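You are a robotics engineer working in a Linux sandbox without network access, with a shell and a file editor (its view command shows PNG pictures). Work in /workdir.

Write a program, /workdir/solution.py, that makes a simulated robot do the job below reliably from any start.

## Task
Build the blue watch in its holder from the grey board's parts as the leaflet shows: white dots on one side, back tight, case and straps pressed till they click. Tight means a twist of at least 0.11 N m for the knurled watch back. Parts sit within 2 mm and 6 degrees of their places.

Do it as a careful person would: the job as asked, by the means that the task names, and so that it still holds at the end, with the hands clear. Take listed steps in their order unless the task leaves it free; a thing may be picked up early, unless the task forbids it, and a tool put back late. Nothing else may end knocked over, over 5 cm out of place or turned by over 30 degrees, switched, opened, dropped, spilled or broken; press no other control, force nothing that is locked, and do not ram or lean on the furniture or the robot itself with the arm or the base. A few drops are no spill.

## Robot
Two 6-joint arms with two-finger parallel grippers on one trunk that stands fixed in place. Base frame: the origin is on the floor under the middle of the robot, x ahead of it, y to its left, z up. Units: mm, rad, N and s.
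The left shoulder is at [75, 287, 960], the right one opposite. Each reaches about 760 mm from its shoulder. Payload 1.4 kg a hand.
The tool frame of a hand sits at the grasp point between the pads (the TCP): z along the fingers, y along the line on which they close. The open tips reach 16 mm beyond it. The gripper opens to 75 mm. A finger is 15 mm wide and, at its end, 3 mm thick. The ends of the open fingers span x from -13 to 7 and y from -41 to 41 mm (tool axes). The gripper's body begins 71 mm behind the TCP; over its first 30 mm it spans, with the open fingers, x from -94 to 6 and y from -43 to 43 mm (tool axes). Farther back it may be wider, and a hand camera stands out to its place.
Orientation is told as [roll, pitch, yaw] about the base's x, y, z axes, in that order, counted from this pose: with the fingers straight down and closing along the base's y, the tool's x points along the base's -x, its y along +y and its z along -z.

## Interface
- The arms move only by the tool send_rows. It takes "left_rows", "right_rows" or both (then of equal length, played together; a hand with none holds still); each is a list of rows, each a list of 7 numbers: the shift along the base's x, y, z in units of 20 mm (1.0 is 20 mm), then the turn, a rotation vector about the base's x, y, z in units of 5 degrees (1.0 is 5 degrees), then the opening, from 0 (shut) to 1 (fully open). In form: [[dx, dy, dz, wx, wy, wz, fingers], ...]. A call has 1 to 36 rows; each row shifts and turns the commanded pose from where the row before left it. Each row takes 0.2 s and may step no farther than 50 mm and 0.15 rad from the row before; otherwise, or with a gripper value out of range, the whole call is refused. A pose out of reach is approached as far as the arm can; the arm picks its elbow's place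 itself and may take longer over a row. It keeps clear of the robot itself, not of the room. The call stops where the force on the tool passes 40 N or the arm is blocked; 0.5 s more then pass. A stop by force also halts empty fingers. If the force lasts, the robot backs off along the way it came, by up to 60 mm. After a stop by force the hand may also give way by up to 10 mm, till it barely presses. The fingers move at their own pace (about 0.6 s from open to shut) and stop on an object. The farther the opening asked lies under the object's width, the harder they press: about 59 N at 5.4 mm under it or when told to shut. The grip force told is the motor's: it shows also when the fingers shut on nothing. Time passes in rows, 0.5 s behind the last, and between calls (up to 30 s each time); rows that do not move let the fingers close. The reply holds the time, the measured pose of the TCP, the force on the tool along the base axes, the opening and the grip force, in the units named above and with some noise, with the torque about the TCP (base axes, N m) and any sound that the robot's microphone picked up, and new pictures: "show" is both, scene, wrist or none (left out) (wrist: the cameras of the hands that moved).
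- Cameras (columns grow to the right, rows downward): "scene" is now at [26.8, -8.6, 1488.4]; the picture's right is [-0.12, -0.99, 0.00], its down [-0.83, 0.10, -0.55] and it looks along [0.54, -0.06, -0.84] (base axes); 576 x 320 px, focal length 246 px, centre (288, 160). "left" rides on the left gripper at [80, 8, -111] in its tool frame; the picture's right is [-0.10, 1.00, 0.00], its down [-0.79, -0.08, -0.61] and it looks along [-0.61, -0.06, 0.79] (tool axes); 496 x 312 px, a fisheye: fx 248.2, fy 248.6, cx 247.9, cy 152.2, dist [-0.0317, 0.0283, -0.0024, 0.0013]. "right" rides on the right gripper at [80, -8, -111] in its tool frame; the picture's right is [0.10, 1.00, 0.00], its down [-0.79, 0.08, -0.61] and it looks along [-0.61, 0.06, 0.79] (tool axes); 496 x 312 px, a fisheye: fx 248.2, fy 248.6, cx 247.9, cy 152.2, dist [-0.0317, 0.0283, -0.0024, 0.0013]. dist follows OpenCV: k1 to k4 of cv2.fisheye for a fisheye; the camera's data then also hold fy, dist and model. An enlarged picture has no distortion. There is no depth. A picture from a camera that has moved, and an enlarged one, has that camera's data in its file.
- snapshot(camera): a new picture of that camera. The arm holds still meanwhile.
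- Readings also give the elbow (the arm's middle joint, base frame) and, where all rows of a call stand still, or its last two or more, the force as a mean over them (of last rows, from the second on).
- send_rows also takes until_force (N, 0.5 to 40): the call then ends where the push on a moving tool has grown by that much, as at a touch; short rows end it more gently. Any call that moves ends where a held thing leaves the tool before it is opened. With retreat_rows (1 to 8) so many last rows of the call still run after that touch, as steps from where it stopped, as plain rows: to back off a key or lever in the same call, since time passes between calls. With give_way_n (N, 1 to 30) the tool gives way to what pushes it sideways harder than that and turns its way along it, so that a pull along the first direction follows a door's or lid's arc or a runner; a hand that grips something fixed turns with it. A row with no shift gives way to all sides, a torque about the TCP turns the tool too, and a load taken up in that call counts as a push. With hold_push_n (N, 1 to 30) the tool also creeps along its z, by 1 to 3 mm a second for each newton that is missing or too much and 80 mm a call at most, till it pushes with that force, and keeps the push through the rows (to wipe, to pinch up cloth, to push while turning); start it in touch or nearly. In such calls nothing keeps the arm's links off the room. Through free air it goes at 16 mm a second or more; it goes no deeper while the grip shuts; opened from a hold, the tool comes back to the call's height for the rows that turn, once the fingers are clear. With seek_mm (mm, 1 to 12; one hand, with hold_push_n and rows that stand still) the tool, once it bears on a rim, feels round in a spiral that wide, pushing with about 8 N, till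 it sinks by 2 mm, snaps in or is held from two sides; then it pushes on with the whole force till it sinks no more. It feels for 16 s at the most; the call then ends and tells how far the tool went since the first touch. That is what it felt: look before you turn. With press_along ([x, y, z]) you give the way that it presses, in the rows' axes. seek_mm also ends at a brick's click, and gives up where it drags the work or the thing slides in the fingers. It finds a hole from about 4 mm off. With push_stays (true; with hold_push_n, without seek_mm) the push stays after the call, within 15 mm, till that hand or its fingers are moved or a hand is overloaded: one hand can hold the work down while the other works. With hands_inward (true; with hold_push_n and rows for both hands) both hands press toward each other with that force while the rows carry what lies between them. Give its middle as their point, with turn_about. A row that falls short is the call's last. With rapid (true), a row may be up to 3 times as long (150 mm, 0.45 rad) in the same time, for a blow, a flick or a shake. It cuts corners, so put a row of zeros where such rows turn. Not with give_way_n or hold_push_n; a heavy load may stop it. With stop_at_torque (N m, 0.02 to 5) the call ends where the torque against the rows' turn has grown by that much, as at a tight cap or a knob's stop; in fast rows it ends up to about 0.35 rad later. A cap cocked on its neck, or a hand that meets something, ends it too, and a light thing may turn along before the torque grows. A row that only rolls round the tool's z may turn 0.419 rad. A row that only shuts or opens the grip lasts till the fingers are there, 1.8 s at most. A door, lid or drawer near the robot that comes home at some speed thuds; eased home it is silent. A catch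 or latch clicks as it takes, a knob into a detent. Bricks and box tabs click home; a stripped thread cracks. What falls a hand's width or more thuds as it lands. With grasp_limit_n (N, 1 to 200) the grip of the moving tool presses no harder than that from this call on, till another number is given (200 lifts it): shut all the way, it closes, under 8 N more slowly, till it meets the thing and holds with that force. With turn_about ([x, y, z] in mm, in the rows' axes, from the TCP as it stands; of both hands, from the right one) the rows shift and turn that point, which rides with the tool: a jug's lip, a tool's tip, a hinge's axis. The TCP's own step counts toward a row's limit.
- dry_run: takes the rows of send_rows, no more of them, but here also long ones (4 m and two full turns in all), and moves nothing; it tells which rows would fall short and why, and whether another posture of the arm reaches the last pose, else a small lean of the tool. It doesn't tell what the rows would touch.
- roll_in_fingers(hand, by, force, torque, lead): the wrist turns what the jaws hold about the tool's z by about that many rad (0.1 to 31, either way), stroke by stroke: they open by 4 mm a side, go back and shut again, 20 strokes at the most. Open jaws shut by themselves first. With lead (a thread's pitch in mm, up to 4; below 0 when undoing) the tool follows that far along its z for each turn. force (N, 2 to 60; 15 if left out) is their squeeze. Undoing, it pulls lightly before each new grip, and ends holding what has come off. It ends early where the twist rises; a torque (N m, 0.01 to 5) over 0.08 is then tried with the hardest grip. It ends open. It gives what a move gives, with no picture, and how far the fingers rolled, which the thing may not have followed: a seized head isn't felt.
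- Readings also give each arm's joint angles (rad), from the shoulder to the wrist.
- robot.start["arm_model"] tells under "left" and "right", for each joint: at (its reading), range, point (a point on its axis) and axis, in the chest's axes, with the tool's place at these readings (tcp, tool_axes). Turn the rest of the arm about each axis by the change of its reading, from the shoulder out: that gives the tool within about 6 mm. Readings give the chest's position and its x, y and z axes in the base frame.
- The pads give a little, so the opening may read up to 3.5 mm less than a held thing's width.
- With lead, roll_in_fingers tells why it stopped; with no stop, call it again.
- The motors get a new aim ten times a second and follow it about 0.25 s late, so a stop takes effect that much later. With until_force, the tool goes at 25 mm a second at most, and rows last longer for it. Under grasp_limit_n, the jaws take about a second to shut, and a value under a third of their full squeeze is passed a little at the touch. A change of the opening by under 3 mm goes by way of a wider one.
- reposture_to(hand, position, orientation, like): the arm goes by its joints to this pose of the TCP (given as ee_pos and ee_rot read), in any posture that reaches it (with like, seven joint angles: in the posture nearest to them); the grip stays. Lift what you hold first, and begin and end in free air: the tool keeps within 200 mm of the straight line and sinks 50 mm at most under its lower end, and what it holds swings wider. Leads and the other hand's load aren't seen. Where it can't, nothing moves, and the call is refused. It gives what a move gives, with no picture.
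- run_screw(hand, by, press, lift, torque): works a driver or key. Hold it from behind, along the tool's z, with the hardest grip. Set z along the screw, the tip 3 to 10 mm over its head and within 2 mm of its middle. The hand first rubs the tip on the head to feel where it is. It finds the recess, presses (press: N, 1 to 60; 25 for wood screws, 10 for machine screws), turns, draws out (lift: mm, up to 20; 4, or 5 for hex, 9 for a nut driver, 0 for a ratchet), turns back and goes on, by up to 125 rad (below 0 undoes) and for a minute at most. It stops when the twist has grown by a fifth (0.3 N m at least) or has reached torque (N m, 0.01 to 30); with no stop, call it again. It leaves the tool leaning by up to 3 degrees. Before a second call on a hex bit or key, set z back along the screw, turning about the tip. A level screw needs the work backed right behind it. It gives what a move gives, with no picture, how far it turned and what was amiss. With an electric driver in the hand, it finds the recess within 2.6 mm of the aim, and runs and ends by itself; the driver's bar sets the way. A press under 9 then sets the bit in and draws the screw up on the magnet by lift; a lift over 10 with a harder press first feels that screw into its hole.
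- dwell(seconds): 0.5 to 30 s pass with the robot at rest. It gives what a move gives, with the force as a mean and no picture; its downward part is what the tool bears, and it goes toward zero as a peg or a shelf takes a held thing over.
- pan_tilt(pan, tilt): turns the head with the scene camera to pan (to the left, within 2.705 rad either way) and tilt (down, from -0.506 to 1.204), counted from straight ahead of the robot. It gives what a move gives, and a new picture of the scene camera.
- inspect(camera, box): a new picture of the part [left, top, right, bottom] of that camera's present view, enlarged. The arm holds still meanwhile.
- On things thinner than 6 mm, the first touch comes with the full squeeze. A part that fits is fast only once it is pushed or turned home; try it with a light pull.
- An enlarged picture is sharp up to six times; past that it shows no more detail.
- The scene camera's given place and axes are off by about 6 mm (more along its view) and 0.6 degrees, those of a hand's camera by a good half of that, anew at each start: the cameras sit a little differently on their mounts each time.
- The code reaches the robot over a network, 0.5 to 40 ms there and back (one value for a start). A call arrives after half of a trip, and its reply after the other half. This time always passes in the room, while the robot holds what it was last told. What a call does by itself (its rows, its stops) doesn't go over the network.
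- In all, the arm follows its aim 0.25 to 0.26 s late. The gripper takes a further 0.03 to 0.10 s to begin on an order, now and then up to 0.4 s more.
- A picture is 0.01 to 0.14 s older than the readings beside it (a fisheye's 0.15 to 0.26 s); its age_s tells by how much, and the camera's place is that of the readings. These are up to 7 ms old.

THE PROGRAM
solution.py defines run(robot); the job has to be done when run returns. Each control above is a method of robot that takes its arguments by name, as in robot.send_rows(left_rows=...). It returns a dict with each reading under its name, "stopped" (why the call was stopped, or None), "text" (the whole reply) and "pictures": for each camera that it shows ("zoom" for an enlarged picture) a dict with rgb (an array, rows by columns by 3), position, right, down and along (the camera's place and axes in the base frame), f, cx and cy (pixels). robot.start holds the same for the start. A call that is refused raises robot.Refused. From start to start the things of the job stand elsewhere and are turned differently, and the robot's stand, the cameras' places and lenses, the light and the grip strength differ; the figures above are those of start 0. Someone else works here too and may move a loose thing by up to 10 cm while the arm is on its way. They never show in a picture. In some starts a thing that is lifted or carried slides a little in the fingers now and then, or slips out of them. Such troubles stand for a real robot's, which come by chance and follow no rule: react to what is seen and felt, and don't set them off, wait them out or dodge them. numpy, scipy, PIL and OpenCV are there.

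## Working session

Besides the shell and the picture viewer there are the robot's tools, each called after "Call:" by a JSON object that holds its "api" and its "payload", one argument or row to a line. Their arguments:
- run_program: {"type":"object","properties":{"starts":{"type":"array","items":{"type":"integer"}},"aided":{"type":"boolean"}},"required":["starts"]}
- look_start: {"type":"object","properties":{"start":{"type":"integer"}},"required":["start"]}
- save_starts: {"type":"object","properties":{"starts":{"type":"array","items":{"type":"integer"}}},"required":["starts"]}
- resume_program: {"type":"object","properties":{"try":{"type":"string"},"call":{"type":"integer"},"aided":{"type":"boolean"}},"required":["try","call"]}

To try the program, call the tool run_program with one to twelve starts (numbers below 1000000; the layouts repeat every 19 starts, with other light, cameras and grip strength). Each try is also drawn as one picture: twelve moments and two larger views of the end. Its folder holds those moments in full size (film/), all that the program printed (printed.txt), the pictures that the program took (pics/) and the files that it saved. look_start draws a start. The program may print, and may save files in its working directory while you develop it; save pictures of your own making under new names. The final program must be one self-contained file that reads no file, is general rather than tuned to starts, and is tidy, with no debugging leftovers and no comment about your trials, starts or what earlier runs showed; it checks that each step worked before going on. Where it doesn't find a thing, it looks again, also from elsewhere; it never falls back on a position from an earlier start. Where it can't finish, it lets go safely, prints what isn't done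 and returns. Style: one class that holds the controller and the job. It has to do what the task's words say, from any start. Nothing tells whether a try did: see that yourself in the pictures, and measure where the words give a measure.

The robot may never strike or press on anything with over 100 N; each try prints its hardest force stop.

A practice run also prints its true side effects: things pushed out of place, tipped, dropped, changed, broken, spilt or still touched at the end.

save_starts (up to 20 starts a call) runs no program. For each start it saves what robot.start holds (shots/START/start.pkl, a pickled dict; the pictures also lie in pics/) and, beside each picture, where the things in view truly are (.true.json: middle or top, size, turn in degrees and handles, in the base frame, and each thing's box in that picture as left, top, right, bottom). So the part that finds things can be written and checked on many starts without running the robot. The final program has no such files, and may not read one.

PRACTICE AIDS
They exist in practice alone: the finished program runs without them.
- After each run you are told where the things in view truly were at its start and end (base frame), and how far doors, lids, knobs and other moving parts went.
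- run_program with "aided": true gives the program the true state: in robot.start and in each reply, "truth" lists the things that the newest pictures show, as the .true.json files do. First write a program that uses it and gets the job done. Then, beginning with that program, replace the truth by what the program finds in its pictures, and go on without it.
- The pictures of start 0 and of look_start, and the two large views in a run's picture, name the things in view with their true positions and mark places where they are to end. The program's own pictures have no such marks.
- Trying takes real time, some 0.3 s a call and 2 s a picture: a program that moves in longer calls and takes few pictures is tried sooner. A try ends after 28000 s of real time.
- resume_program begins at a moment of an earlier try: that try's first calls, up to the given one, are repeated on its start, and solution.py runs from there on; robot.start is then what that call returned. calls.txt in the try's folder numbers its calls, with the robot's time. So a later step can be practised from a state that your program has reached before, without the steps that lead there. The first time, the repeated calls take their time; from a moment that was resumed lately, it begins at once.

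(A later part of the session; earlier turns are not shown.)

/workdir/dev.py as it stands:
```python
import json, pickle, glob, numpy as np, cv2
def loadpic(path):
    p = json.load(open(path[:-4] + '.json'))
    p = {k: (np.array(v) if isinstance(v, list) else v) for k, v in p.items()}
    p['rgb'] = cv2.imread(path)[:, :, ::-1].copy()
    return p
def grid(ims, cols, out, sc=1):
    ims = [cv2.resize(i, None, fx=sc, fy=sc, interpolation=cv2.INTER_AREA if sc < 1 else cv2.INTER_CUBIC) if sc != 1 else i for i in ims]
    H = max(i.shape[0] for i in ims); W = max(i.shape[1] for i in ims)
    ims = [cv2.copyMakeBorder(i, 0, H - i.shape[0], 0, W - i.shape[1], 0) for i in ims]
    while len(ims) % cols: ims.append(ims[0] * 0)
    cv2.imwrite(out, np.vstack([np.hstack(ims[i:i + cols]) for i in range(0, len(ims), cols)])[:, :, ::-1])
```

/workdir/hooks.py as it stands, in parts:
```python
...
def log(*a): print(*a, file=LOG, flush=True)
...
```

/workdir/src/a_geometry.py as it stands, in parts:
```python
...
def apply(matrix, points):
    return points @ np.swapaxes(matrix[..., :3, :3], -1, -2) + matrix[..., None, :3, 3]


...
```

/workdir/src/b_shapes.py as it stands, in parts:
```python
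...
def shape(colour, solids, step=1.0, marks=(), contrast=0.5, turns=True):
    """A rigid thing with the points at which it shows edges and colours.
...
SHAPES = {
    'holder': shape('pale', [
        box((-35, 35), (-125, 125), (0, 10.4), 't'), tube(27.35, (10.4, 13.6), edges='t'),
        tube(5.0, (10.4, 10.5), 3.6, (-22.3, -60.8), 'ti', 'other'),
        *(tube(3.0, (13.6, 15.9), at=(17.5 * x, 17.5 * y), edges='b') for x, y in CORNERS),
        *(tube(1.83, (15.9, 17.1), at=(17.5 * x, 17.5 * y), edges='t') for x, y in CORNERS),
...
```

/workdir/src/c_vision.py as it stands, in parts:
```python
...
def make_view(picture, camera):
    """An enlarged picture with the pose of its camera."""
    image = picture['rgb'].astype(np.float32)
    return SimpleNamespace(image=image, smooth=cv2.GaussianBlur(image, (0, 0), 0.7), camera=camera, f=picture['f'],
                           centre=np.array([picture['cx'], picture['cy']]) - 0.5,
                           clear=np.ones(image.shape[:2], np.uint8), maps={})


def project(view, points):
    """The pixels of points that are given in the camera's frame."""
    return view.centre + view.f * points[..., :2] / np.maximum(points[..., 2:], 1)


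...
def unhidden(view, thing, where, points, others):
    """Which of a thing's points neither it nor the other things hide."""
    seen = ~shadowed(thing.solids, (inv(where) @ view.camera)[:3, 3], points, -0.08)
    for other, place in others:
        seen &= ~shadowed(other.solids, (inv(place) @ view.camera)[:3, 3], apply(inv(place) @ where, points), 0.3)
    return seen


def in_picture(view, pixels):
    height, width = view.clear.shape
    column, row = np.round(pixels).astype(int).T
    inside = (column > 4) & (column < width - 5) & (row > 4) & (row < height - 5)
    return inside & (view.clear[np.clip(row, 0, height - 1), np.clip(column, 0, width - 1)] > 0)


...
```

```bash
cd /workdir && cat src/d_job.py
```

```text
# ----------------------------------------------------------------------------------- the job

def part(width, tips, home, seat, entry, grip=0.0, middle=0.0, turns=range(0, 360, 10)):
    """How a part is handled.

    width: between the fingers. tips: height of the fingertips over its underside. home: its rest
    on the board. seat: its pose in the holder. entry: the height over the seat at which it meets
    what guides it. grip, middle: where along its y the left and the right hand take it.
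    turns: the angles from which the right hand can take it.
    """
    return SimpleNamespace(width=width, tips=tips, home=home and pose((*home, 14)), seat=seat, entry=entry,
                           grip=grip, middle=middle, turns=turns)


PARTS = {
    'bezel': part(42.4, 0.8, (55.5, 85), pose((0, 0, 13.6)), 3.5),
    'case': part(40.4, 6.5, None, pose((0, 0, 14.5)), 5.0, turns=[a + b for a in (90, 270) for b in range(-40, 41, 10)]),
    'display': part(35, 1.5, (55.5, -85), pose((0, 0, 16.3)), 10.2),
    'ring': part(35, 1.5, (-11.5, 85), pose((0, 0, 19.9)), 6.6),
    'back': part(41.6, 2.5, (-11.5, 10), pose((0, 0, 24.5)), 2.0),
    'buckle strap': part(20, 0.6, (-12, -40), pose((0, -31.87, 20.8)), 3.9, -2.5, -34, (90, 270)),
    'holed strap': part(20, 0.6, (-62, 20), pose((0, 31.87, 20.8), 180), 3.9, -2.5, -45, (90, 270)),
}
HANDS = ('left', 'right')
PARKED = {'left': pose((230, 480, 1000)) @ DOWN, 'right': pose((200, -500, 1020)) @ DOWN}
TABLE = 780.0
CARRY_HEIGHT = TABLE + 58           # of the TCP: just over all that lies about, so that a slip does no harm
FULL_OPENING = 75.0
LYING_FLAT = (10, 10, 0.3, 0.2, 0.2, 10)
HAND_BODY = np.vstack([lattice([-94, -44, 6], [-43, 0, 43], [-71, -101]), lattice([60, 105], [-25, 25], [-90, -130])])


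def hand_points(width):
    """Points on the fingers, the gripper's body and its camera."""
    tips = np.vstack([FINGER_SECTIONS[0] + share * (FINGER_SECTIONS[1] - FINGER_SECTIONS[0]) for share in (0, 0.25, 0.5, 1)])
    return np.vstack([*on_fingers(np.vstack([tips, (tips[:2] + tips[2:4]) / 2]), width), HAND_BODY])


def grasp(name, along, turn, lean):
    """The tool's pose on a part. It leans about the line on which the fingers close, one corner lowest."""
    contact = np.clip(0.6 - lean / 4, -3.5, 4.8)
    low_corner = max((6 - contact) * -np.sin(np.radians(lean)), (contact + 4.8) * np.sin(np.radians(lean)))
    return pose((0, along, PARTS[name].tips + low_corner), turn, lean) @ DOWN @ pose((-contact, 0, -16))


class WatchBuilder:
    """The controller of both arms and the job that they do."""

    def __init__(self, robot):
        self.robot, self.reply = robot, robot.start
        self.offsets = {hand: np.zeros(6) for hand in HANDS}        # true joint angles minus read ones
        self.mounts = {hand: inv(self.reading(hand)) @ camera_pose(robot.start['pictures'][hand]) for hand in HANDS}
        self.openings = {hand: FULL_OPENING for hand in HANDS}
        self.places = {}                                            # poses of the things that lie on the table
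        self.built = {}                                             # poses, in the holder, of the parts put in
        self.held = None                                            # the hand, its part and that part's pose in it

    # ---- moving

    def reading(self, hand):
        roll, pitch, yaw = np.degrees(self.reply[hand + '_ee_rot'])
        return pose(self.reply[hand + '_ee_pos'], yaw, pitch, roll) @ DOWN

    def joints(self, hand):
        return inverse(hand, self.reading(hand))[0] + self.offsets[hand]

    def tool(self, hand):
        return forward(hand, self.joints(hand))

    def send(self, hand, steps, **options):
        """Sends steps (shifts and rotation vectors) as rows, and raises if the part in the hand is lost."""
        rows = [[*(step[:3] / 20), *(np.degrees(step[3:]) / 5), self.openings[hand] / FULL_OPENING] for step in steps]
        for first in range(0, len(rows), 36):
            chunk = np.array(rows[first:first + 36]).tolist()
            self.reply = self.robot.send_rows(**{hand + '_rows': chunk}, show='none', **options)
            if self.held and self.held.hand == hand and self.reply[hand + '_width'] < PARTS[self.held.name].width - 8:
                name, self.held = self.held.name, None
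                raise RuntimeError(f'the {name} slipped out of the {hand} hand')
            if self.reply['stopped'] and not options:
                raise RuntimeError(f'the {hand} arm was stopped: {self.reply["stopped"]}')

    def follow(self, hand, path, pace=25.0, still=2, **options):
        """Moves through joint angles. The command keeps the lead over the arm that it has now."""
        steps, last = [], forward(hand, self.joints(hand) - self.offsets[hand])
        for q in path:
            goal = forward(hand, q - self.offsets[hand])
            step = difference(goal, last)
            count = int(max(norm(step[:3]) / pace, norm(step[3:]) / 0.13)) + 1
            steps, last = steps + [step / count] * count, goal
        self.send(hand, steps + [np.zeros(6)] * still, **options)

    def move(self, hand, goal, **options):
        self.follow(hand, [inverse(hand, goal)[0]], **options)

    def rise(self, hand, height):
        """Goes straight up, leaning the tool toward the arm where it would not reach otherwise."""
        start = self.tool(hand)
        for _ in range(4):
            if self.tool(hand)[2, 3] > height - 4:
                return
            self.move(hand, raised(start, height - start[2, 3]), pace=12, still=1)

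    def travel(self, hand, goal):
        """Rises clear of the things, swings over by the joints and sinks to the goal."""
        self.rise(hand, CARRY_HEIGHT)
        start, above = self.tool(hand), raised(goal, max(CARRY_HEIGHT - goal[2, 3], 0))
        q0, q1 = self.joints(hand), inverse(hand, above)[0]
        path = []
        for share in np.linspace(0, 1, int(np.abs(q1 - q0).max() / 0.1) + 2)[1:]:
            between = forward(hand, q0 + share * (q1 - q0))
            lowest = start[2, 3] + share * (above[2, 3] - start[2, 3])
            path.append(inverse(hand, raised(between, max(lowest - between[2, 3], 0)))[0])
        self.follow(hand, path, pace=40)
        self.settle(hand, above, 2.5, 3)
        if above[2, 3] > goal[2, 3] + 1:
            self.settle(hand, goal, 2, 2)

    def settle(self, hand, goal, sideways, upright, point=(0, 0, 16), tries=14):
        """Corrects the command until a point of the tool rests within the tolerances of its goal.

        The first joint has play, so the last millimetres are left to the other five.
        """
        at = pose(point)
        for count in range(tries):
            q = self.joints(hand)
            now = forward(hand, q) @ at
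            miss = difference(goal @ at, now)
            if norm(miss[:2]) < sideways and abs(miss[2]) < upright and norm(miss[3:]) < 0.012 + 0.006 * sideways:
                return True
            change = inverse(hand, goal)[0] - q
            if abs(change[0]) < 0.003:
                weights = np.array([1, 1, 1, 60, 60, 30])
                slopes = np.array([difference(forward(hand, q + step) @ at, now) * 1000 for step in np.eye(6)[1:] / 1000])
                change = np.r_[0, np.linalg.lstsq((slopes * weights).T, miss * weights, rcond=None)[0]]
            self.follow(hand, [q + change * (1 if norm(miss[:3]) > 6 else 0.65)], pace=8, still=1)
        return False

    def set_fingers(self, hand, opening):
        self.openings[hand] = opening
        self.send(hand, [np.zeros(6)] * 3)

    def park(self, hand):
        if norm(self.tool(hand)[:3, 3] - PARKED[hand][:3, 3]) > 30:
            self.rise(hand, CARRY_HEIGHT + 40)
            self.travel(hand, PARKED[hand])

    # ---- looking

    def scene_view(self, centre, width):
        """The scene camera's enlarged picture, so many of its pixels wide, around a point."""
        whole = self.scene_picture
        size = np.array(whole['rgb'].shape[1::-1])
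        x, y, z = apply(inv(camera_pose(whole)), np.array([centre], float))[0]
        extent = size * width / size[0]
        corner = np.clip(np.array([whole['cx'], whole['cy']]) + whole['f'] * np.array([x, y]) / z - extent / 2, 0, size - extent)
        picture = self.robot.inspect(camera='scene', box=np.r_[corner, corner + extent].tolist())['pictures']['zoom']
        return make_view(picture, camera_pose(picture))

    def hand_view(self, hand, centre, radius, masked=True):
        """A hand camera's enlarged picture of a ball around a point."""
        whole, tool = self.robot.start['pictures'][hand], self.tool(hand)
        camera = tool @ self.mounts[hand]
        size = np.array(whole['rgb'].shape[1::-1])
        ray = apply(inv(camera), np.array([centre], float))[0]
        aside = ray[:2] / norm(ray[:2]) * np.arctan2(norm(ray[:2]), ray[2])
        extent = np.clip(2 * whole['f'] * np.arctan(radius / norm(ray)), size[0] / 6, size[1])
        corner = np.clip(np.array([whole['cx'], whole['cy']]) + whole['f'] * aside - extent / 2, 0, size - extent)
        view = make_view(self.robot.inspect(camera=hand, box=np.r_[corner, corner + extent].tolist())['pictures']['zoom'], camera)
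        if masked:
            mask_fingers(view, tool, self.reply[hand + '_width'])
        return view

    def things(self, without=()):
        """The shapes and poses of all that lies on the table or in the holder."""
        poses = {**self.places, **{name: self.places['holder'] @ seat for name, seat in self.built.items()}}
        return [(SHAPES[name], where) for name, where in poses.items() if name not in without]

    def hiding(self, name):
        """The things that may hide parts of the named one."""
        others = [(thing, where) for thing, where in self.things((name, 'board', 'leaflet', 'holder'))
                  if name not in self.places or norm(where[:2, 3] - self.places[name][:2, 3]) < 130]
        if self.held and self.held.name != name:
            others.append((SHAPES[self.held.name], self.tool(self.held.hand) @ self.held.pose))
        return others

    def survey(self):
        """Finds the holder, the board and the leaflet with the scene camera."""
        for hand in HANDS:
            self.park(hand)
        for pan, tilt, width in ((0, 1.05, 330), (0, 0.95, 420), (0.4, 1.0, 420), (-0.4, 1.0, 420)):
            self.reply = self.robot.pan_tilt(pan=pan, tilt=tilt)
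            self.scene_picture = self.reply['pictures']['scene']
            centre = apply(pose(yaw=np.degrees(pan)), np.array([[520, 0, TABLE]]))[0]
            view = self.scene_view(centre, width)
            found = {name: search(view, SHAPES[name], [pose(centre, yaw) for yaw in range(0, 360, 6)], (200, 400),
                                  LYING_FLAT, tries=4) for name in ('holder', 'board')}
            if min(score for _, score in found.values()) > 1.5:
                self.places.update({name: levelled(where) for name, (where, _) in found.items()})
                guesses = [pose(self.places['holder'][:3, 3] + (90, 90, 0), yaw, -54) for yaw in spread(24, 4)]
                self.places['leaflet'] = search(view, SHAPES['leaflet'], guesses, (100, 200), (10, 10, 0.3, 2, 2, 10))[0]
                return
        raise RuntimeError('the holder and the board are not to be seen')

    def ground(self, place):
        """The height of the table or the board at a place."""
        x, y, _ = apply(inv(self.places['board']), np.array([place], float))[0]
        return TABLE + (6 if abs(x) < 95 and abs(y) < 125 else 0)

    def spot(self, name, view=None):
        """Finds a part with the scene camera: on its rest, or else anywhere near."""
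        thing, home = SHAPES[name], PARTS[name].home
        centre = self.places['board'][:3, 3]
        view = view or self.scene_view(centre, 192)
        if home is not None:
            where, score = search(view, thing, [self.places['board'] @ home], 8, LYING_FLAT, self.hiding(name), 1)
            if score > 1.0:
                self.places[name] = levelled(where)
                return
        for aside in (0, -250, 250):
            middle = centre + (0, aside, 3)
            view = self.scene_view(middle, 192) if aside else view
            guesses = [pose(middle, yaw) for yaw in (range(0, 360, 10) if thing.turns else [0])]
            where, score = search(view, thing, guesses, (170, 290), LYING_FLAT, tries=5)
            if score > 1.1:
                ray = where[:3, 3] - view.camera[:3, 3]
                self.places[name] = pose(ray * (self.ground(where[:3, 3]) - where[2, 3]) / ray[2]) @ levelled(where)
                return
        raise RuntimeError(f'the {name} is not to be seen')

    def register(self, hand, name, view, reach, turn):
        """Corrects an arm's joint offsets by its camera's view of the holder or the board."""
        thing, known, others = SHAPES[name], self.places[name], self.hiding(name)
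        leans = spread(turn / 2, 4) if turn > 6 else [0]
        guesses = [known @ pose((0, 0, z), yaw, pitch, roll)
                   for z in spread(reach / 4, 10) for yaw in spread(turn, 2.5) for pitch in leans for roll in leans]
        where, score = search(view, thing, guesses, reach, (reach,) * 3 + (turn + 1,) * 3, others, 1 + int(turn / 2))
        if score > 1.2:
            correction = known @ inv(where)
            self.offsets[hand] += inverse(hand, correction @ self.tool(hand))[0] - self.joints(hand)
            view.camera = correction @ view.camera
        return score > 1.2

    def calibrate(self, hand, name):
        """Learns where a hand's camera sits against its fingers, and where the arm truly is."""
        centre = self.places[name][:3, 3]
        yaw, lean = (-60, -20) if hand == 'left' else (np.degrees(np.arctan2(*(centre - ARM_BASE[hand])[1::-1])), -20)
        back = pose(yaw=yaw)[:3, 0]
        self.openings[hand] = 45.0
        self.travel(hand, pose(centre - 45 * back + (0, 0, 120), yaw, lean) @ DOWN)
        for aside in (0, 30, -30):
            tool = self.tool(hand)
            view = self.hand_view(hand, apply(tool, np.array([[0, 0, 2]]))[0], 42, masked=False)
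            shift, score = finger_shift(view, tool, self.reply[hand + '_width'])
            if score > 0.55:
                self.mounts[hand] = pose(shift) @ self.mounts[hand]
                break
            self.travel(hand, pose((0, aside, 0)) @ tool)
        else:
            raise RuntimeError(f'the {hand} fingers are not to be seen')
        for turn in (5, 9, 12):
            if self.register(hand, name, self.hand_view(hand, centre, 190), 40, turn):
                return
        raise RuntimeError(f'the {hand} camera does not find the {name}')

    def see(self, hand, name, reach):
        """Measures a lying part with a hand's camera."""
        thing, known, others = SHAPES[name], self.places[name], self.hiding(name)
        view = self.hand_view(hand, apply(known, (thing.low + thing.high)[None] / 2)[0], thing.size / 2 + reach + 5)
        yaws = spread(0.6 * reach, 5) if thing.turns else [0]
        where, score = search(view, thing, [known @ pose((0, 0, z), yaw) for z in spread(reach / 4, 4) for yaw in yaws],
                              reach, (5, 5, 5, 3, 3, 5), others)
        if score < 1.5 and reach > 10:
            guesses = [levelled(known) @ pose((0, 0, z), yaw, pitch, roll) for z in (-6, 0, 6) for yaw in yaws
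                       for pitch in spread(12, 12) for roll in spread(12, 12)]
            where, score = max((where, score), search(view, thing, guesses, reach, (5, 5, 5, 8, 8, 5), others, 6),
                               key=lambda found: found[1])
        if score < 1.15:
            raise RuntimeError(f'the {name} is not where it was')
        self.places[name] = levelled(where) if tilt_of(where) < 2.5 else where

    def see_held(self, view):
        """Measures the pose of the held part in the fingers."""
        thing, tool = SHAPES[self.held.name], self.tool(self.held.hand)
        known = tool @ self.held.pose
        where, score = search(view, thing, [known], 2.5, (2, 2, 2, 2, 2, 2), tries=1)
        if score < 1.5:
            pivot = tool @ pose((0, 0, 14))
            guesses = [pivot @ pose((0, 0, z), pitch=lean) @ inv(pivot) @ known for z in spread(4, 2) for lean in spread(20, 5)]
            where, score = max((where, score), search(view, thing, guesses, 10, (3, 3, 3, 4, 4, 4)), key=lambda found: found[1])
        if score < 1.1:
            raise RuntimeError(f'the {self.held.name} does not sit in the fingers as it should')
        self.held.pose = inv(tool) @ where

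    # ---- planning

    def strain(self, hand, tools):
        """A cost for each tool pose that grows toward the end of the arm's reach and of the wrist's range."""
        cost = 0
        for height in (0, 40):
            q, spare = inverse(hand, raised(tools, height))
            room = (WRIST_LIMITS - np.abs(q - self.offsets[hand])[..., 3:]).min(-1)
            cost = np.maximum(cost, np.where((spare < 5) | (room < 0.05), np.inf,
                                             4 * ramp(spare, 25, 5) ** 2 + 4 * ramp(room, 0.3, 0.05) ** 2))
        return cost

    def clearance(self, points, without):
        """For each set of points, the least distance to the things."""
        least = np.full(points.shape[:-2], np.inf)
        for thing, where in self.things(without):
            local = apply(inv(where), points)
            near = (np.maximum(thing.low - local, local - thing.high).max(-1) < 30).any(-1)
            least[near] = np.minimum(least[near], distance(thing.solids, local[near]).min(-1))
        return least

    def opening_for(self, name):
        return PARTS[name].width + 12

    def grasps(self, hand, name, where):
        """The ways in which a hand can take a part at a pose, as poses of the tool on it, and their costs."""
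        spec = PARTS[name]
        seat = self.places['holder'] @ spec.seat
        if hand == 'left':
            at_holder = -90 - yaw_of(seat) + yaw_of(self.places['holder'])
            turns, leans = [at_holder] if SHAPES[name].turns else spec.turns, range(0, -26, -5)
        else:
            turns, leans = spec.turns, range(-35, 26, 5)
        ways = lattice(turns, leans)
        tools = np.array([grasp(name, spec.grip if hand == 'left' else spec.middle, *way) for way in ways])
        cost = (ways[:, 1] / 20) ** 2 + self.strain(hand, where @ tools)
        if hand == 'left':
            cost += self.strain(hand, seat @ np.array([grasp(name, spec.grip, at_holder, lean) for _, lean in ways]))
        return tools, cost

    def crowding(self, name, tools):
        """A cost for how near the open hand comes to other things on its way down to each pose."""
        points = hand_points(self.opening_for(name))
        lifted = apply(tools, points) + (0, 0, 3)
        room = self.clearance(lifted, (name,))
        ground = self.clearance(lifted + (0, 0, 8), (name,))
        return 30 * ramp(room, 2, -3) + 2 * ramp(ground, 9, 2) + 10 * ramp(self.clearance(lifted[:, -len(HAND_BODY):], ()), 25, 0)

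    def relay_spots(self, name):
        """Poses on the table, near both arms, with room for a part and fingers around it, and their costs."""
        thing, holder = SHAPES[name], self.places['holder']
        middle = pose((0, PARTS[name].middle, 0))
        spots = np.array([pose((holder[0, 3] + x, y, TABLE), yaw) @ inv(middle) for x, y, yaw in
                          lattice([-76, -50, -25], spread(120, 20), range(0, 360, 15) if thing.turns else [0])])
        outline = apply(spots, thinned(thing.edges[:, :3], 80))
        room = np.minimum(self.clearance(outline, (name,)), outline[..., 0].min(-1) - (holder[0, 3] - 115))
        cost = 6 * ramp(room, 35, 12) ** 2 + np.array([self.grasps('left', name, spot)[1].min() if free > 12 else np.inf
                                                       for spot, free in zip(spots, room)])
        return spots[room > 12], cost[room > 12]

    def plan(self, hand, name):
        """The best grasp on a part where it lies, its cost and, for the right hand, where to put the part."""
        tools, cost = self.grasps(hand, name, self.places[name])
        tools, cost = tools[cost < np.inf], cost[cost < np.inf]
        if not len(tools):
            return None, np.inf, None
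        cost += self.crowding(name, self.places[name] @ tools)
        if hand == 'left':
            return tools[cost.argmin()], cost.min(), None
        spots, spot_cost = self.relay_spots(name)
        if not SHAPES[name].turns:
            spots = np.concatenate([spots @ pose(yaw=yaw) for yaw in range(0, 360, 20)])
            spot_cost = np.tile(spot_cost, 18)
        cost = cost + np.minimum(spot_cost, 40)[:, None] + self.strain(hand, spots[:, None] @ tools)
        spot, way = np.unravel_index(cost.argmin(), cost.shape)
        return tools[way], cost.min(), spots[spot]

    # ---- handling

    def take(self, hand, name):
        """Grips a lying part and lifts it. Gives the relay spot that goes with the grip."""
        self.openings[hand] = self.opening_for(name)
        for height, reach in ((45, 25), (14, 8)):
            tool, cost, spot = self.plan(hand, name)
            if cost == np.inf:
                raise RuntimeError(f'the {hand} hand cannot get at the {name}')
            self.travel(hand, raised(self.places[name] @ tool, height))
            self.see(hand, name, reach)
        goal = self.places[name] @ tool
        self.settle(hand, raised(goal, 4), 1.2, 2)
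        self.settle(hand, goal, 1.0, 0.5)
        self.set_fingers(hand, 0.0)
        if abs(self.reply[hand + '_width'] - PARTS[name].width + 1.5) > 4:
            raise RuntimeError(f'the {hand} hand missed the {name}')
        where = inv(self.tool(hand)) @ self.places.pop(name)
        centred = pose((0, -where[1, 3], 0)) @ where
        self.held = SimpleNamespace(hand=hand, name=name, pose=centred)
        self.rise(hand, CARRY_HEIGHT)
        return spot

    def let_go(self, spare=8):
        hand, name, where = self.held.hand, self.held.name, self.tool(self.held.hand) @ self.held.pose
        self.held = None
        self.set_fingers(hand, PARTS[name].width + spare)
        return where

    def put_down(self, spot):
        """Sets the held part on the table, feeling for it."""
        hand, name = self.held.hand, self.held.name
        self.travel(hand, raised(spot, 8) @ inv(self.held.pose))
        for _ in range(5):
            before = self.tool(hand)
            self.move(hand, raised(before, -7), pace=3, still=1)
            if before[2, 3] - self.tool(hand)[2, 3] < 2.5:
                break
        where = self.let_go()
        self.places[name] = pose((*where[:2, 3], self.ground(where[:3, 3])), yaw_of(where))
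        self.rise(hand, CARRY_HEIGHT)

    def fetch(self, name):
        """Gets a part into the left hand, by way of the right one where that is needed."""
        for _ in range(3):
            if self.plan('left', name)[1] < 12:
                break
            self.park('left')
            self.put_down(self.take('right', name))
            self.park('right')
        self.take('left', name)

    def seat(self, name):
        return self.places['holder'] @ PARTS[name].seat

    def hover(self, name, height, tolerance):
        """Brings the held part over its seat, checking holder and part by the camera."""
        for count in range(7):
            if not SHAPES[name].turns:
                self.held.pose = self.held.pose @ pose(yaw=yaw_of(inv(self.held.pose) @ DOWN) + 90)
            goal = raised(self.seat(name), height)
            if count:
                miss = difference(goal, self.tool('left') @ self.held.pose)
                if norm(miss[:2]) < tolerance + 0.1 and abs(miss[2]) < 2.5 * tolerance and norm(miss[3:]) < 0.02 + 0.01 * tolerance:
                    return
                self.settle('left', goal @ inv(self.held.pose), tolerance, 2 * tolerance, self.held.pose[:3, 3])
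            elif tolerance > 1:
                self.travel('left', goal @ inv(self.held.pose))
            else:
                self.settle('left', goal @ inv(self.held.pose), tolerance, 2 * tolerance, self.held.pose[:3, 3])
            view = self.hand_view('left', goal[:3, 3] - (0, 0, height / 2), 62)
            if not self.register('left', 'holder', view, 8 if tolerance > 1 else 3, 0):
                raise RuntimeError('the holder is not where it was')
            self.see_held(view)
```

```bash
cd /workdir && cat hooks.py x1.py devv.py mont.py; ls runs/018_start2 runs/018_start2/v; cat runs/018_start2/dev.txt | cut -c1-220 | tail -80
```

```text
# ============ dev hooks
import pickle, os, time, sys, traceback
np.set_printoptions(suppress=True, linewidth=200, precision=2)
LOG = open('dev.txt', 'w'); NPIC = [0]
def log(*a): print(*a, file=LOG, flush=True)
def fmt(M): return f'{M[:3, 3].round(2)} rpy{Rotation.from_matrix(M[:3, :3]).as_euler("xyz", degrees=True).round(1)}'
def draw(view, thing, where, others, col=(0, 255, 0)):
    if not hasattr(view, 'im'): view.im = np.clip(255 * (view.image / 255.)**.8, 0, 255).astype('u1'); NPIC[0] += 1; view.n = NPIC[0]; view.rec = []
    e = thing.edges[unhidden(view, thing, where, thing.edges[:, :3], others)]
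    uv = project(view, apply(inv(view.camera) @ where, e[:, :3]))
    for u in uv[in_picture(view, uv)]: cv2.circle(view.im, tuple(np.round(u * 16).astype(int)), 6, col, -1, cv2.LINE_AA, 4)
    os.makedirs('v', exist_ok=True); cv2.imwrite(f'v/{view.n:03}.jpg', view.im[:, :, ::-1], [1, 92])
NAMES = {id(v): k for k, v in SHAPES.items()}
_search = search
def search(view, thing, guesses, reach, doubt, others=(), tries=3):
    t = time.time(); where, score = _search(view, thing, guesses, reach, doubt, others, tries); draw(view, thing, where, others, (0, 255, 0) if NAMES.get(id(thing)) not in ('holder', 'board') else (255, 0, 255))
    log(f'   [{view.n}] search {NAMES.get(id(thing))} n={len(guesses)} r={reach} score {score:.2f} {fmt(where)} moved {(where - guesses[len(guesses) // 2])[:3, 3].round(2)} {time.time() - t:.1f}s')
    view.rec.append(dict(name=NAMES.get(id(thing)), where=where, camera=view.camera.copy(), guesses=guesses, reach=reach, doubt=doubt, tries=tries, score=score, others=[(NAMES.get(id(o)), w) for o, w in others]))
    pickle.dump(dict(image=view.image.astype('u1'), f=view.f, centre=view.centre, clear=view.clear, rec=view.rec), open(f'v/{view.n:03}.pkl', 'wb'))
    return where, score
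class Spy:
    def __init__(s, robot): s.r = robot; s.start = robot.start; s.Refused = robot.Refused; s.n = 0
    def __getattr__(s, k):
        def f(**kw):
            o = getattr(s.r, k)(**kw); s.n += 1
            snd = {a: b for a, b in o.items() if 'sound' in a or 'heard' in a}
            if o.get('stopped') or snd or k not in ('send_rows', 'inspect', 'pan_tilt') or len(kw) > 2: log(f'  call {s.n} {k}', {a: b for a, b in kw.items() if 'rows' not in a}, 'stopped:', o.get('stopped'), snd)
            return o
        return f
def traced(name):
    f = getattr(WatchBuilder, name)
    def g(self, *a, **k):
        n0 = self.robot.n
        if name != 'settle': log(f'{name}', *[x for x in a if isinstance(x, (str, int, float))], f'@call {n0} t={self.reply["t"]}')
        r = f(self, *a, **k)
        if name == 'settle' and a[2] < 1.5: at = pose(a[4] if len(a) > 4 else (0, 0, 16)); log(f'  settle {r} in {self.robot.n - n0}: miss {difference(a[1] @ at, self.tool(a[0]) @ at) * [1, 1, 1, 57, 57, 57]}')
        if name in ('take', 'hover'): log('  held', fmt(self.held.pose), 'w', self.reply[self.held.hand + '_width'], self.reply[self.held.hand + '_grasp_force'], 'tool', fmt(self.tool(self.held.hand) @ DOWN))
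        if name == 'calibrate': log('  offsets', np.degrees(self.offsets[a[0]]), 'mount', self.mounts[a[0]][:3, 3])
        return r
    setattr(WatchBuilder, name, g)
for n in 'survey spot calibrate take put_down hover settle let_go insert press screw verify recover'.split():
    if hasattr(WatchBuilder, n): traced(n)
def checkpoint(b, tag):
    pickle.dump({**{k: v for k, v in b.__dict__.items() if k != 'robot'}, 'start': b.robot.start}, open(f'state_{b.robot.n}.pkl', 'wb')); log(f'CHECKPOINT {tag} call {b.robot.n}')
def restore(robot, path):
    d = pickle.load(open(path, 'rb')); spy = Spy(robot); spy.n = int(path.split('_')[-1][:-4]); b = WatchBuilder.__new__(WatchBuilder)
    spy.start = d.pop('start'); b.__dict__.update(d); b.robot = spy; return b
def run(robot):
    b = WatchBuilder(Spy(robot))
    b.survey(); view = b.scene_view(b.places['board'][:3, 3], 192)
    for n in PARTS: b.spot(n, view)
    b.calibrate('left', 'holder'); b.park('left'); b.calibrate('right', 'board'); checkpoint(b, 'calibrated')
    b.fetch('bezel'); checkpoint(b, 'bezel held')
    b.hover('bezel', 18, 1.5); b.hover('bezel', 5, .3); checkpoint(b, 'bezel hover')
"""dev helpers for the real program's vision"""
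import os; os.environ['OMP_NUM_THREADS'] = '1'; os.environ['OPENBLAS_NUM_THREADS'] = '1'
import pickle, json, glob, time, sys
exec(''.join(open(f'/workdir/src/{n}.py').read() for n in ('a_geometry', 'b_shapes', 'c_vision')))
from dev import grid
np.set_printoptions(suppress=True, linewidth=200, precision=2)
def overlay(view, items, im=None, others=(), col=(0, 255, 0), gamma=.8):
    if im is None: im = np.clip(255 * (view.image / 255.)**gamma, 0, 255).astype('u1')
    for thing, where in items:
        e = thing.edges[unhidden(view, thing, where, thing.edges[:, :3], others)]
        uv = project(view, apply(inv(view.camera) @ where, e[:, :3]))
        for u in uv[in_picture(view, uv)]: cv2.circle(im, tuple(np.round(u * 16).astype(int)), 6, col, -1, cv2.LINE_AA, 4)
    return im
TN = {'holder': 'watch holder', 'board': 'watch kit board', 'leaflet': 'watch leaflet', 'bezel': 'orange bezel', 'case': 'blue watch case', 'display': 'round display board',
      'ring': 'yellow retaining ring', 'back': 'knurled watch back', 'buckle strap': 'buckle strap', 'holed strap': 'holed strap'}
import sys, cv2, numpy as np
# usage: mont.py out cols scale files...
out, cols, sc = sys.argv[1], int(sys.argv[2]), float(sys.argv[3])
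ims = []
for f in sys.argv[4:]:
    im = cv2.imread(f)
    im = cv2.resize(im, None, fx=sc, fy=sc, interpolation=cv2.INTER_CUBIC if sc > 1 else cv2.INTER_AREA)
    cv2.putText(im, f.split('/')[-1][:-4], (3, 12), 0, 0.45, (0, 255, 255), 1)
    ims.append(im)
H = max(i.shape[0] for i in ims); W = max(i.shape[1] for i in ims)
ims = [cv2.copyMakeBorder(i, 0, H - i.shape[0], 0, W - i.shape[1], 0) for i in ims]
while len(ims) % cols: ims.append(ims[0] * 0)
cv2.imwrite(out, np.vstack([np.hstack(ims[i:i + cols]) for i in range(0, len(ims), cols)]))
runs/018_start2:
calls.txt
dev.txt
film
film.png
pics
printed.txt
solution.py
state_15.pkl
state_41.pkl
v

runs/018_start2/v:
001.jpg
001.pkl
002.jpg
002.pkl
003.jpg
003.pkl
004.jpg
004.pkl
005.jpg
005.pkl
006.jpg
006.pkl
007.jpg
007.pkl
survey @call 0 t=0.0
   [1] search holder n=60 r=(200, 400) score 1.78 [410.56 157.37 779.86] rpy[-0.1  0.3  0. ] moved [-109.44  157.37   -0.14] 4.9s
   [1] search board n=60 r=(200, 400) score 1.91 [ 454.89 -123.02  779.42] rpy[0.3 1.  0.3] moved [ -65.11 -123.02   -0.58] 3.6s
   [1] search leaflet n=13 r=(100, 200) score 1.79 [501.24 240.18 781.06] rpy[  0.2 -53.3   3.1] moved [ 0.68 -7.2   1.2 ] 0.8s
spot bezel @call 5 t=6.6
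   [2] search bezel n=1 r=8 score 1.81 [509.15 -37.49 793.4 ] rpy[0.  0.  0.3] moved [-0.74  0.21 -0.02] 0.2s
spot case @call 5 t=6.6
   [2] search case n=36 r=(170, 290) score 1.55 [ 474.44 -364.95  782.37] rpy[ -0.    0.  -69.6] moved [  19.55 -241.93   -0.05] 3.5s
spot display @call 5 t=6.6
   [2] search display n=1 r=8 score 1.86 [ 509.2  -204.35  793.42] rpy[ 0.  -0.  -7.9] moved [-1.69  3.34  0.  ] 0.1s
spot ring @call 5 t=6.6
   [2] search ring n=1 r=8 score 1.56 [444.66 -37.46 793.41] rpy[0.  0.  0.3] moved [ 1.77  0.63 -0.01] 0.1s
spot back @call 5 t=6.6
   [2] search back n=1 r=8 score 1.67 [ 442.4  -111.27  793.4 ] rpy[0.  0.  0.3] moved [-0.93  1.82 -0.02] 0.1s
spot buckle strap @call 5 t=6.6
   [2] search buckle strap n=1 r=8 score 1.72 [ 443.48 -160.47  793.42] rpy[-0.  0.  0.] moved [0.35 2.62 0.  ] 0.2s
spot holed strap @call 5 t=6.6
   [2] search holed strap n=1 r=8 score 1.93 [ 394.2  -101.27  793.4 ] rpy[0. 0. 0.] moved [ 1.44  2.12 -0.01] 0.2s
calibrate left holder @call 5 t=6.6
   [3] search holder n=15 r=40 score 2.13 [411.52 149.81 782.87] rpy[-2.3 -0.4 -0.4] moved [ 0.96 -7.57  3.  ] 2.0s
  offsets [-0.7   0.66 -0.75  1.01  2.34  0.57] mount [  77.2     9.78 -105.66]
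calibrate right board @call 11 t=30.3
   [4] search board n=15 r=40 score 2.04 [ 448.73 -134.37  769.37] rpy[-1.4  3.6 -2.2] moved [ -6.16 -11.35 -10.05] 1.4s
  offsets [ 1.04 -3.33  3.43 -3.96  0.26  1.42] mount [  82.74   -9.51 -105.12]
CHECKPOINT calibrated call 15
take left bezel @call 15 t=35.4
   [5] search bezel n=5 r=25 score 1.75 [506.06 -46.78 792.85] rpy[-0.6 -0.3  0.3] moved [-3.08 -9.3  -0.56] 0.7s
   [6] search bezel n=1 r=8 score 1.66 [505.78 -48.05 795.79] rpy[-0.8 -0.9  0.4] moved [-0.28 -1.26  2.94] 0.5s
  settle True in 1: miss [-0.08  0.06 -0.99  0.26  0.02  0.09]
  settle False in 14: miss [ 0.63 -0.42  1.35  0.04 -0.32  0.11]
  held [ 4.2   0.   15.15] rpy[-163.   -18.8  137. ] w 40.5 51.0 tool [505.69 -47.41 844.59] rpy[ -0.2 -25.5 -39.9]
CHECKPOINT bezel held call 41
hover bezel 18 1.5 @call 41 t=68.1
   [7] search holder n=1 r=8 score 1.50 [408.9  158.55 779.47] rpy[ 0.3 -0.7  0.2] moved [-1.66  1.17 -0.39] 0.3s
   [7] search bezel n=1 r=2.5 score 0.74 [412.58 154.32 814.49] rpy[-2.7  1.8 -0.3] moved [-0.23 -1.15  1.3 ] 0.1s
   [7] search bezel n=45 r=10 score 0.74 [412.6  154.58 814.65] rpy[-2.6  1.8 -0.3] moved [-0.22 -0.89  1.46] 2.1s
```

```bash
cd /workdir && python3 mont.py /tmp/m.png 3 1 runs/018_start2/v/005.jpg runs/018_start2/v/006.jpg runs/018_start2/v/007.jpg; cat runs/018_start2/calls.txt | cut -c1-150 | head -60
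```

```text
1 4.0 s send_rows
2 5.3 s send_rows
3 6.6 s pan_tilt
4 6.7 s inspect
5 16.0 s inspect
6 22.8 s send_rows
7 23.8 s send_rows
8 23.8 s inspect
9 24.4 s inspect
10 29.3 s send_rows
11 30.3 s send_rows
12 34.4 s send_rows
13 35.4 s send_rows
14 35.4 s inspect
15 35.9 s inspect
16 43.6 s send_rows
17 44.7 s send_rows
18 45.7 s send_rows
19 45.7 s inspect
20 47.6 s send_rows
21 48.6 s send_rows
22 49.7 s send_rows
23 49.8 s inspect
24 51.1 s send_rows
25 52.1 s send_rows
26 53.0 s send_rows
27 54.0 s send_rows
28 54.9 s send_rows
29 55.9 s send_rows
30 56.8 s send_rows
31 57.8 s send_rows
32 58.7 s send_rows
33 59.7 s send_rows
34 60.6 s send_rows
35 61.6 s send_rows
36 62.5 s send_rows
37 63.5 s send_rows
38 64.5 s send_rows
39 65.8 s send_rows
40 67.2 s send_rows
41 68.1 s send_rows
42 71.7 s send_rows
43 72.8 s send_rows
44 73.8 s send_rows
45 74.7 s send_rows
46 74.8 s inspect
```

View /tmp/m.png

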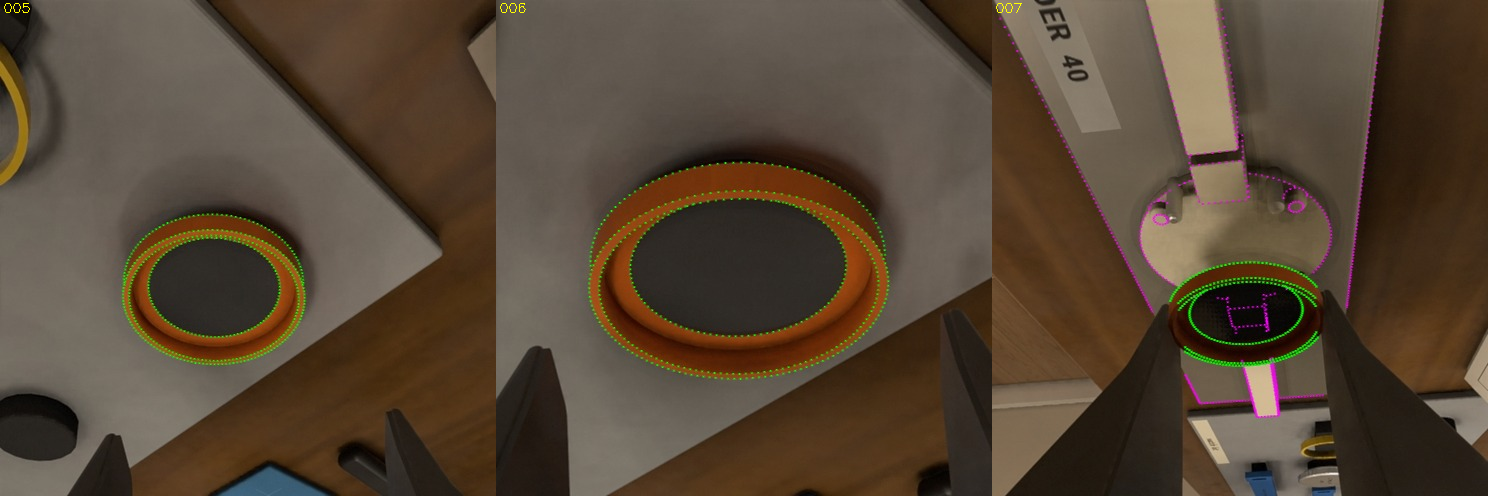

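```bash
cd /workdir && cat > vz.py <<'EOF'
"""usage: vz.py run n [x0 y0 x1 y1 scale] : raw (gamma) and overlay side by side"""
from devv import *
def load(run, n):
    d = pickle.load(open(f'/workdir/runs/{run}/v/{n:03}.pkl', 'rb'))
    v = make_view(dict(rgb=d['image'], f=d['f'], cx=d['centre'][0] + .5, cy=d['centre'][1] + .5), d['rec'][-1]['camera']); v.clear = d['clear']
    return v, d['rec']
def big(view, items, box, sc, gamma=.55, others=()):
    x0, y0, x1, y1 = box
    im = np.clip(255 * (view.image / 255.)**gamma, 0, 255).astype('u1')[y0:y1, x0:x1]
    im = cv2.resize(im, None, fx=sc, fy=sc, interpolation=cv2.INTER_CUBIC)
    for k, (thing, where) in enumerate(items):
        e = thing.edges[unhidden(view, thing, where, thing.edges[:, :3], [o for j, o in enumerate(items) if j != k] + list(others))]
        uv = project(view, apply(inv(view.camera) @ where, e[:, :3]))
        for u in uv[in_picture(view, uv)]: cv2.circle(im, tuple(np.round(((u - (x0, y0) + .5) * sc - .5) * 16).astype(int)), 10, [(0, 255, 0), (255, 0, 255), (0, 255, 255), (255, 255, 0)][k % 4], -1, cv2.LINE_AA, 4)
    return im
if __name__ == '__main__':
    run, n = sys.argv[1], int(sys.argv[2]); a = sys.argv[3:]
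    v, rec = load(run, n)
    box = [int(x) for x in a[:4]] if a else [0, 0, v.image.shape[1], v.image.shape[0]]; sc = float(a[4]) if a else 1.4
    last = {r['name']: (SHAPES[r['name']], v.camera @ inv(r['camera']) @ r['where']) for r in rec}
    cv2.imwrite('/tmp/m.png', np.hstack([big(v, [], box, sc), big(v, list(last.values()), box, sc)])[:, :, ::-1])
EOF
python3 vz.py 018_start2 7 140 150 380 400 3
```

```text
(no output)
```

View /tmp/m.png

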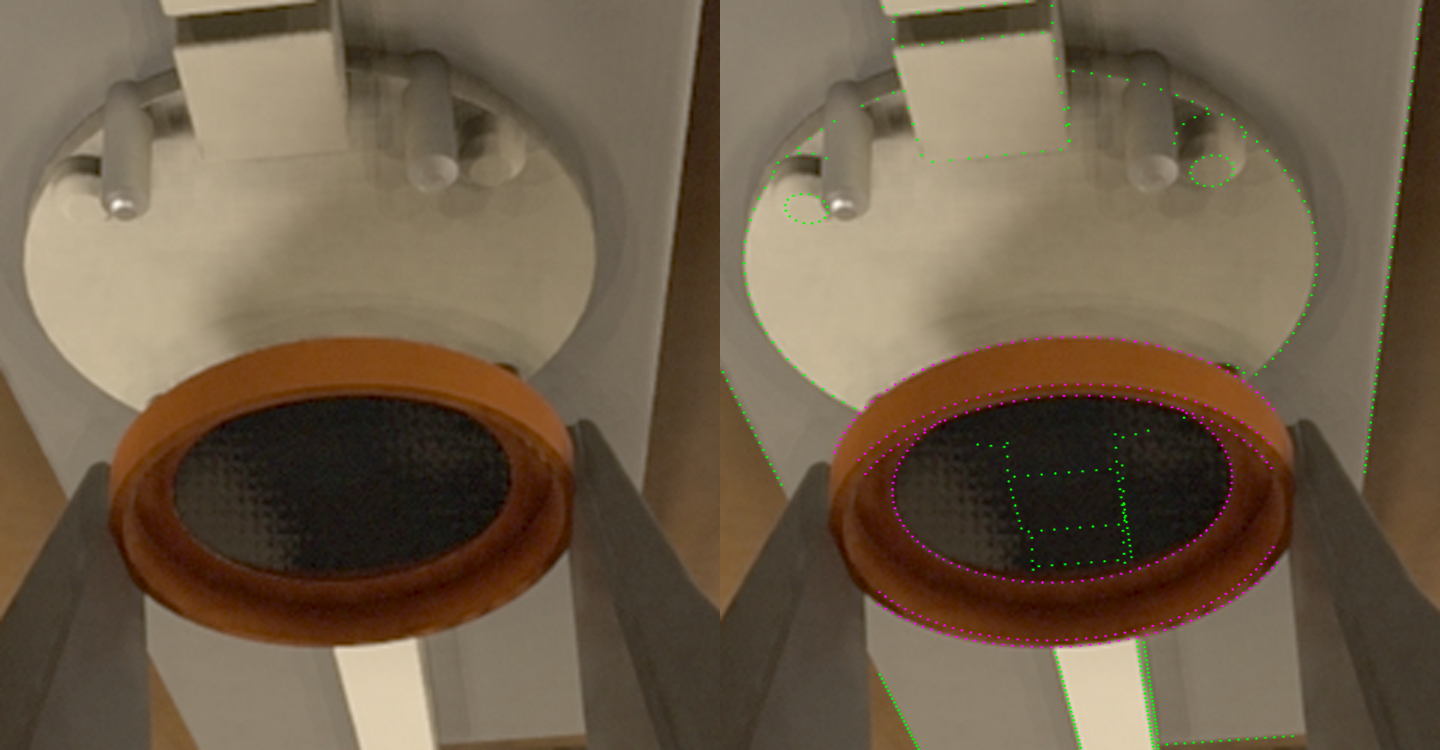

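```bash
cd /workdir && cat > t1.py <<'EOF'
from vz import *
v, rec = load('018_start2', 7)
for n,(x,y) in dict(outer=(255,270), rim=(255,361), inner=(250,350), wood=(145,310), wood2=(470,200), side=(183,320)).items():
    r,g,b = v.smooth[y,x]; print(n, v.smooth[y,x], (r-g)/(r+g+5), (g-b)/(g+b+5))
import glob
for f in sorted(glob.glob('shots/*/pics/*_right.png'))[:19]:
    im = cv2.GaussianBlur(cv2.imread(f)[:,:,::-1].astype('f4'),(0,0),.7); r,g,b = cv2.split(im); q=(r-g)/(r+g+5); print(f.split('/')[1], np.percentile(q,[50,90,99,99.9]), end=' | ')
L = pickle.load(open('runs/015_start0/log.pkl','rb'))
for e in L:
    if e.get('tag')=='truth' or 'truth' in e: print(str(e)[:1500]); break
EOF
python3 t1.py
```

```text
outer [70.13 24.08  3.13] 0.46410176 0.65023035
rim [35.96  9.28  0.96] 0.5309429 0.54594314
inner [17.21  2.91  0.09] 0.5691029 0.35324162
wood [60.26 35.65 15.31] 0.24379268 0.36340833
wood2 [41.47 25.46 11.47] 0.22253369 0.33378178
side [37.38 13.6   4.49] 0.42489424 0.39464462
0 [0.11 0.19 0.28 0.46] | 1 [0.13 0.22 0.26 0.3 ] | 10 [0.08 0.22 0.36 0.49] | 11 [0.13 0.21 0.27 0.3 ] | 12 [0.14 0.22 0.3  0.43] | 13 [0.15 0.21 0.28 0.31] | 14 [0.13 0.22 0.28 0.45] | 15 [0.11 0.2  0.26 0.31] | 16 [0.06 0.19 0.24 0.34] | 17 [0.09 0.21 0.38 0.5 ] | 18 [0.11 0.2  0.25 0.4 ] | 2 [0.12 0.22 0.28 0.42] | 3 [0.11 0.19 0.24 0.26] | 4 [0.05 0.19 0.27 0.47] | 5 [0.14 0.22 0.28 0.32] | 6 [0.1  0.2  0.25 0.28] | 7 [0.13 0.2  0.27 0.3 ] | 8 [0.11 0.17 0.23 0.26] | 9 [0.12 0.22 0.36 0.5 ] | {'tag': 'truth', 'truth': [{'name': 'orange bezel', 'centre': [578.0, -78.0, 797.0], 'size': [42.0, 42.0, 6.0], 'yaw': -100.0, 'tilt': 0, 'foot_top_z': [794.0, 800.0]}, {'name': 'round display board', 'centre': [549.0, -245.0, 798.0], 'size': [35.0, 35.0, 8.0], 'yaw': -100.0, 'tilt': 0, 'foot_top_z':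 [794.0, 802.0]}, {'name': 'blue watch case', 'centre': [421.0, -99.0, 792.0], 'size': [71.0, 40.0, 12.0], 'yaw': 133.0, 'tilt': 18, 'foot_top_z': [774.0, 811.0]}, {'name': 'knurled watch back', 'centre': [499.0, -140.0, 798.0], 'size': [42.0, 42.0, 7.0], 'yaw': -100.0, 'tilt': 0, 'foot_top_z': [794.0, 801.0]}, {'name': 'buckle strap', 'centre': [485.0, -223.0, 797.0], 'size': [81.0, 22.0, 4.0], 'yaw': -100.0, 'tilt': 0, 'foot_top_z': [794.0, 799.0]}, {'name': 'holed strap', 'centre': [443.0, -168.0, 797.0], 'size': [106.0, 20.0, 4.0], 'yaw': 80.0, 'tilt': 0, 'foot_top_z': [794.0, 799.0]}, {'name': 'watch kit board', 'centre': [509.0, -152.0, 787.0], 'size': [250.0, 190.0, 14.0], 'yaw': -100.0, 'tilt': 0, 'foot_top_z': [780.0, 794.0]}, {'name': 'watch holder', 'centre': [460.0, 160.0, 793.0], 'size': [250.0, 70.0, 24.0], 'yaw': -90.0, 'tilt': 0, 'foot_top_z': [780.0, 805.0]}, {'name': 'watch leaflet', 'centre': [629.0, 238.0, 913.0], 'size': [420.0, 193.0, 265.0], 'yaw': -84.0, 'tilt': 0, 'foot_top_z': [780.0, 1046.0]}, {'name': 'case back', 'centre': [680.0, -270.0, 785.0], 'size': [38.0, 38.0, 3.0], 'yaw': -90.0, 'tilt': 0, 'foot_top_z': [783.0, 786.0]}, {'name': 'circuit board'
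```

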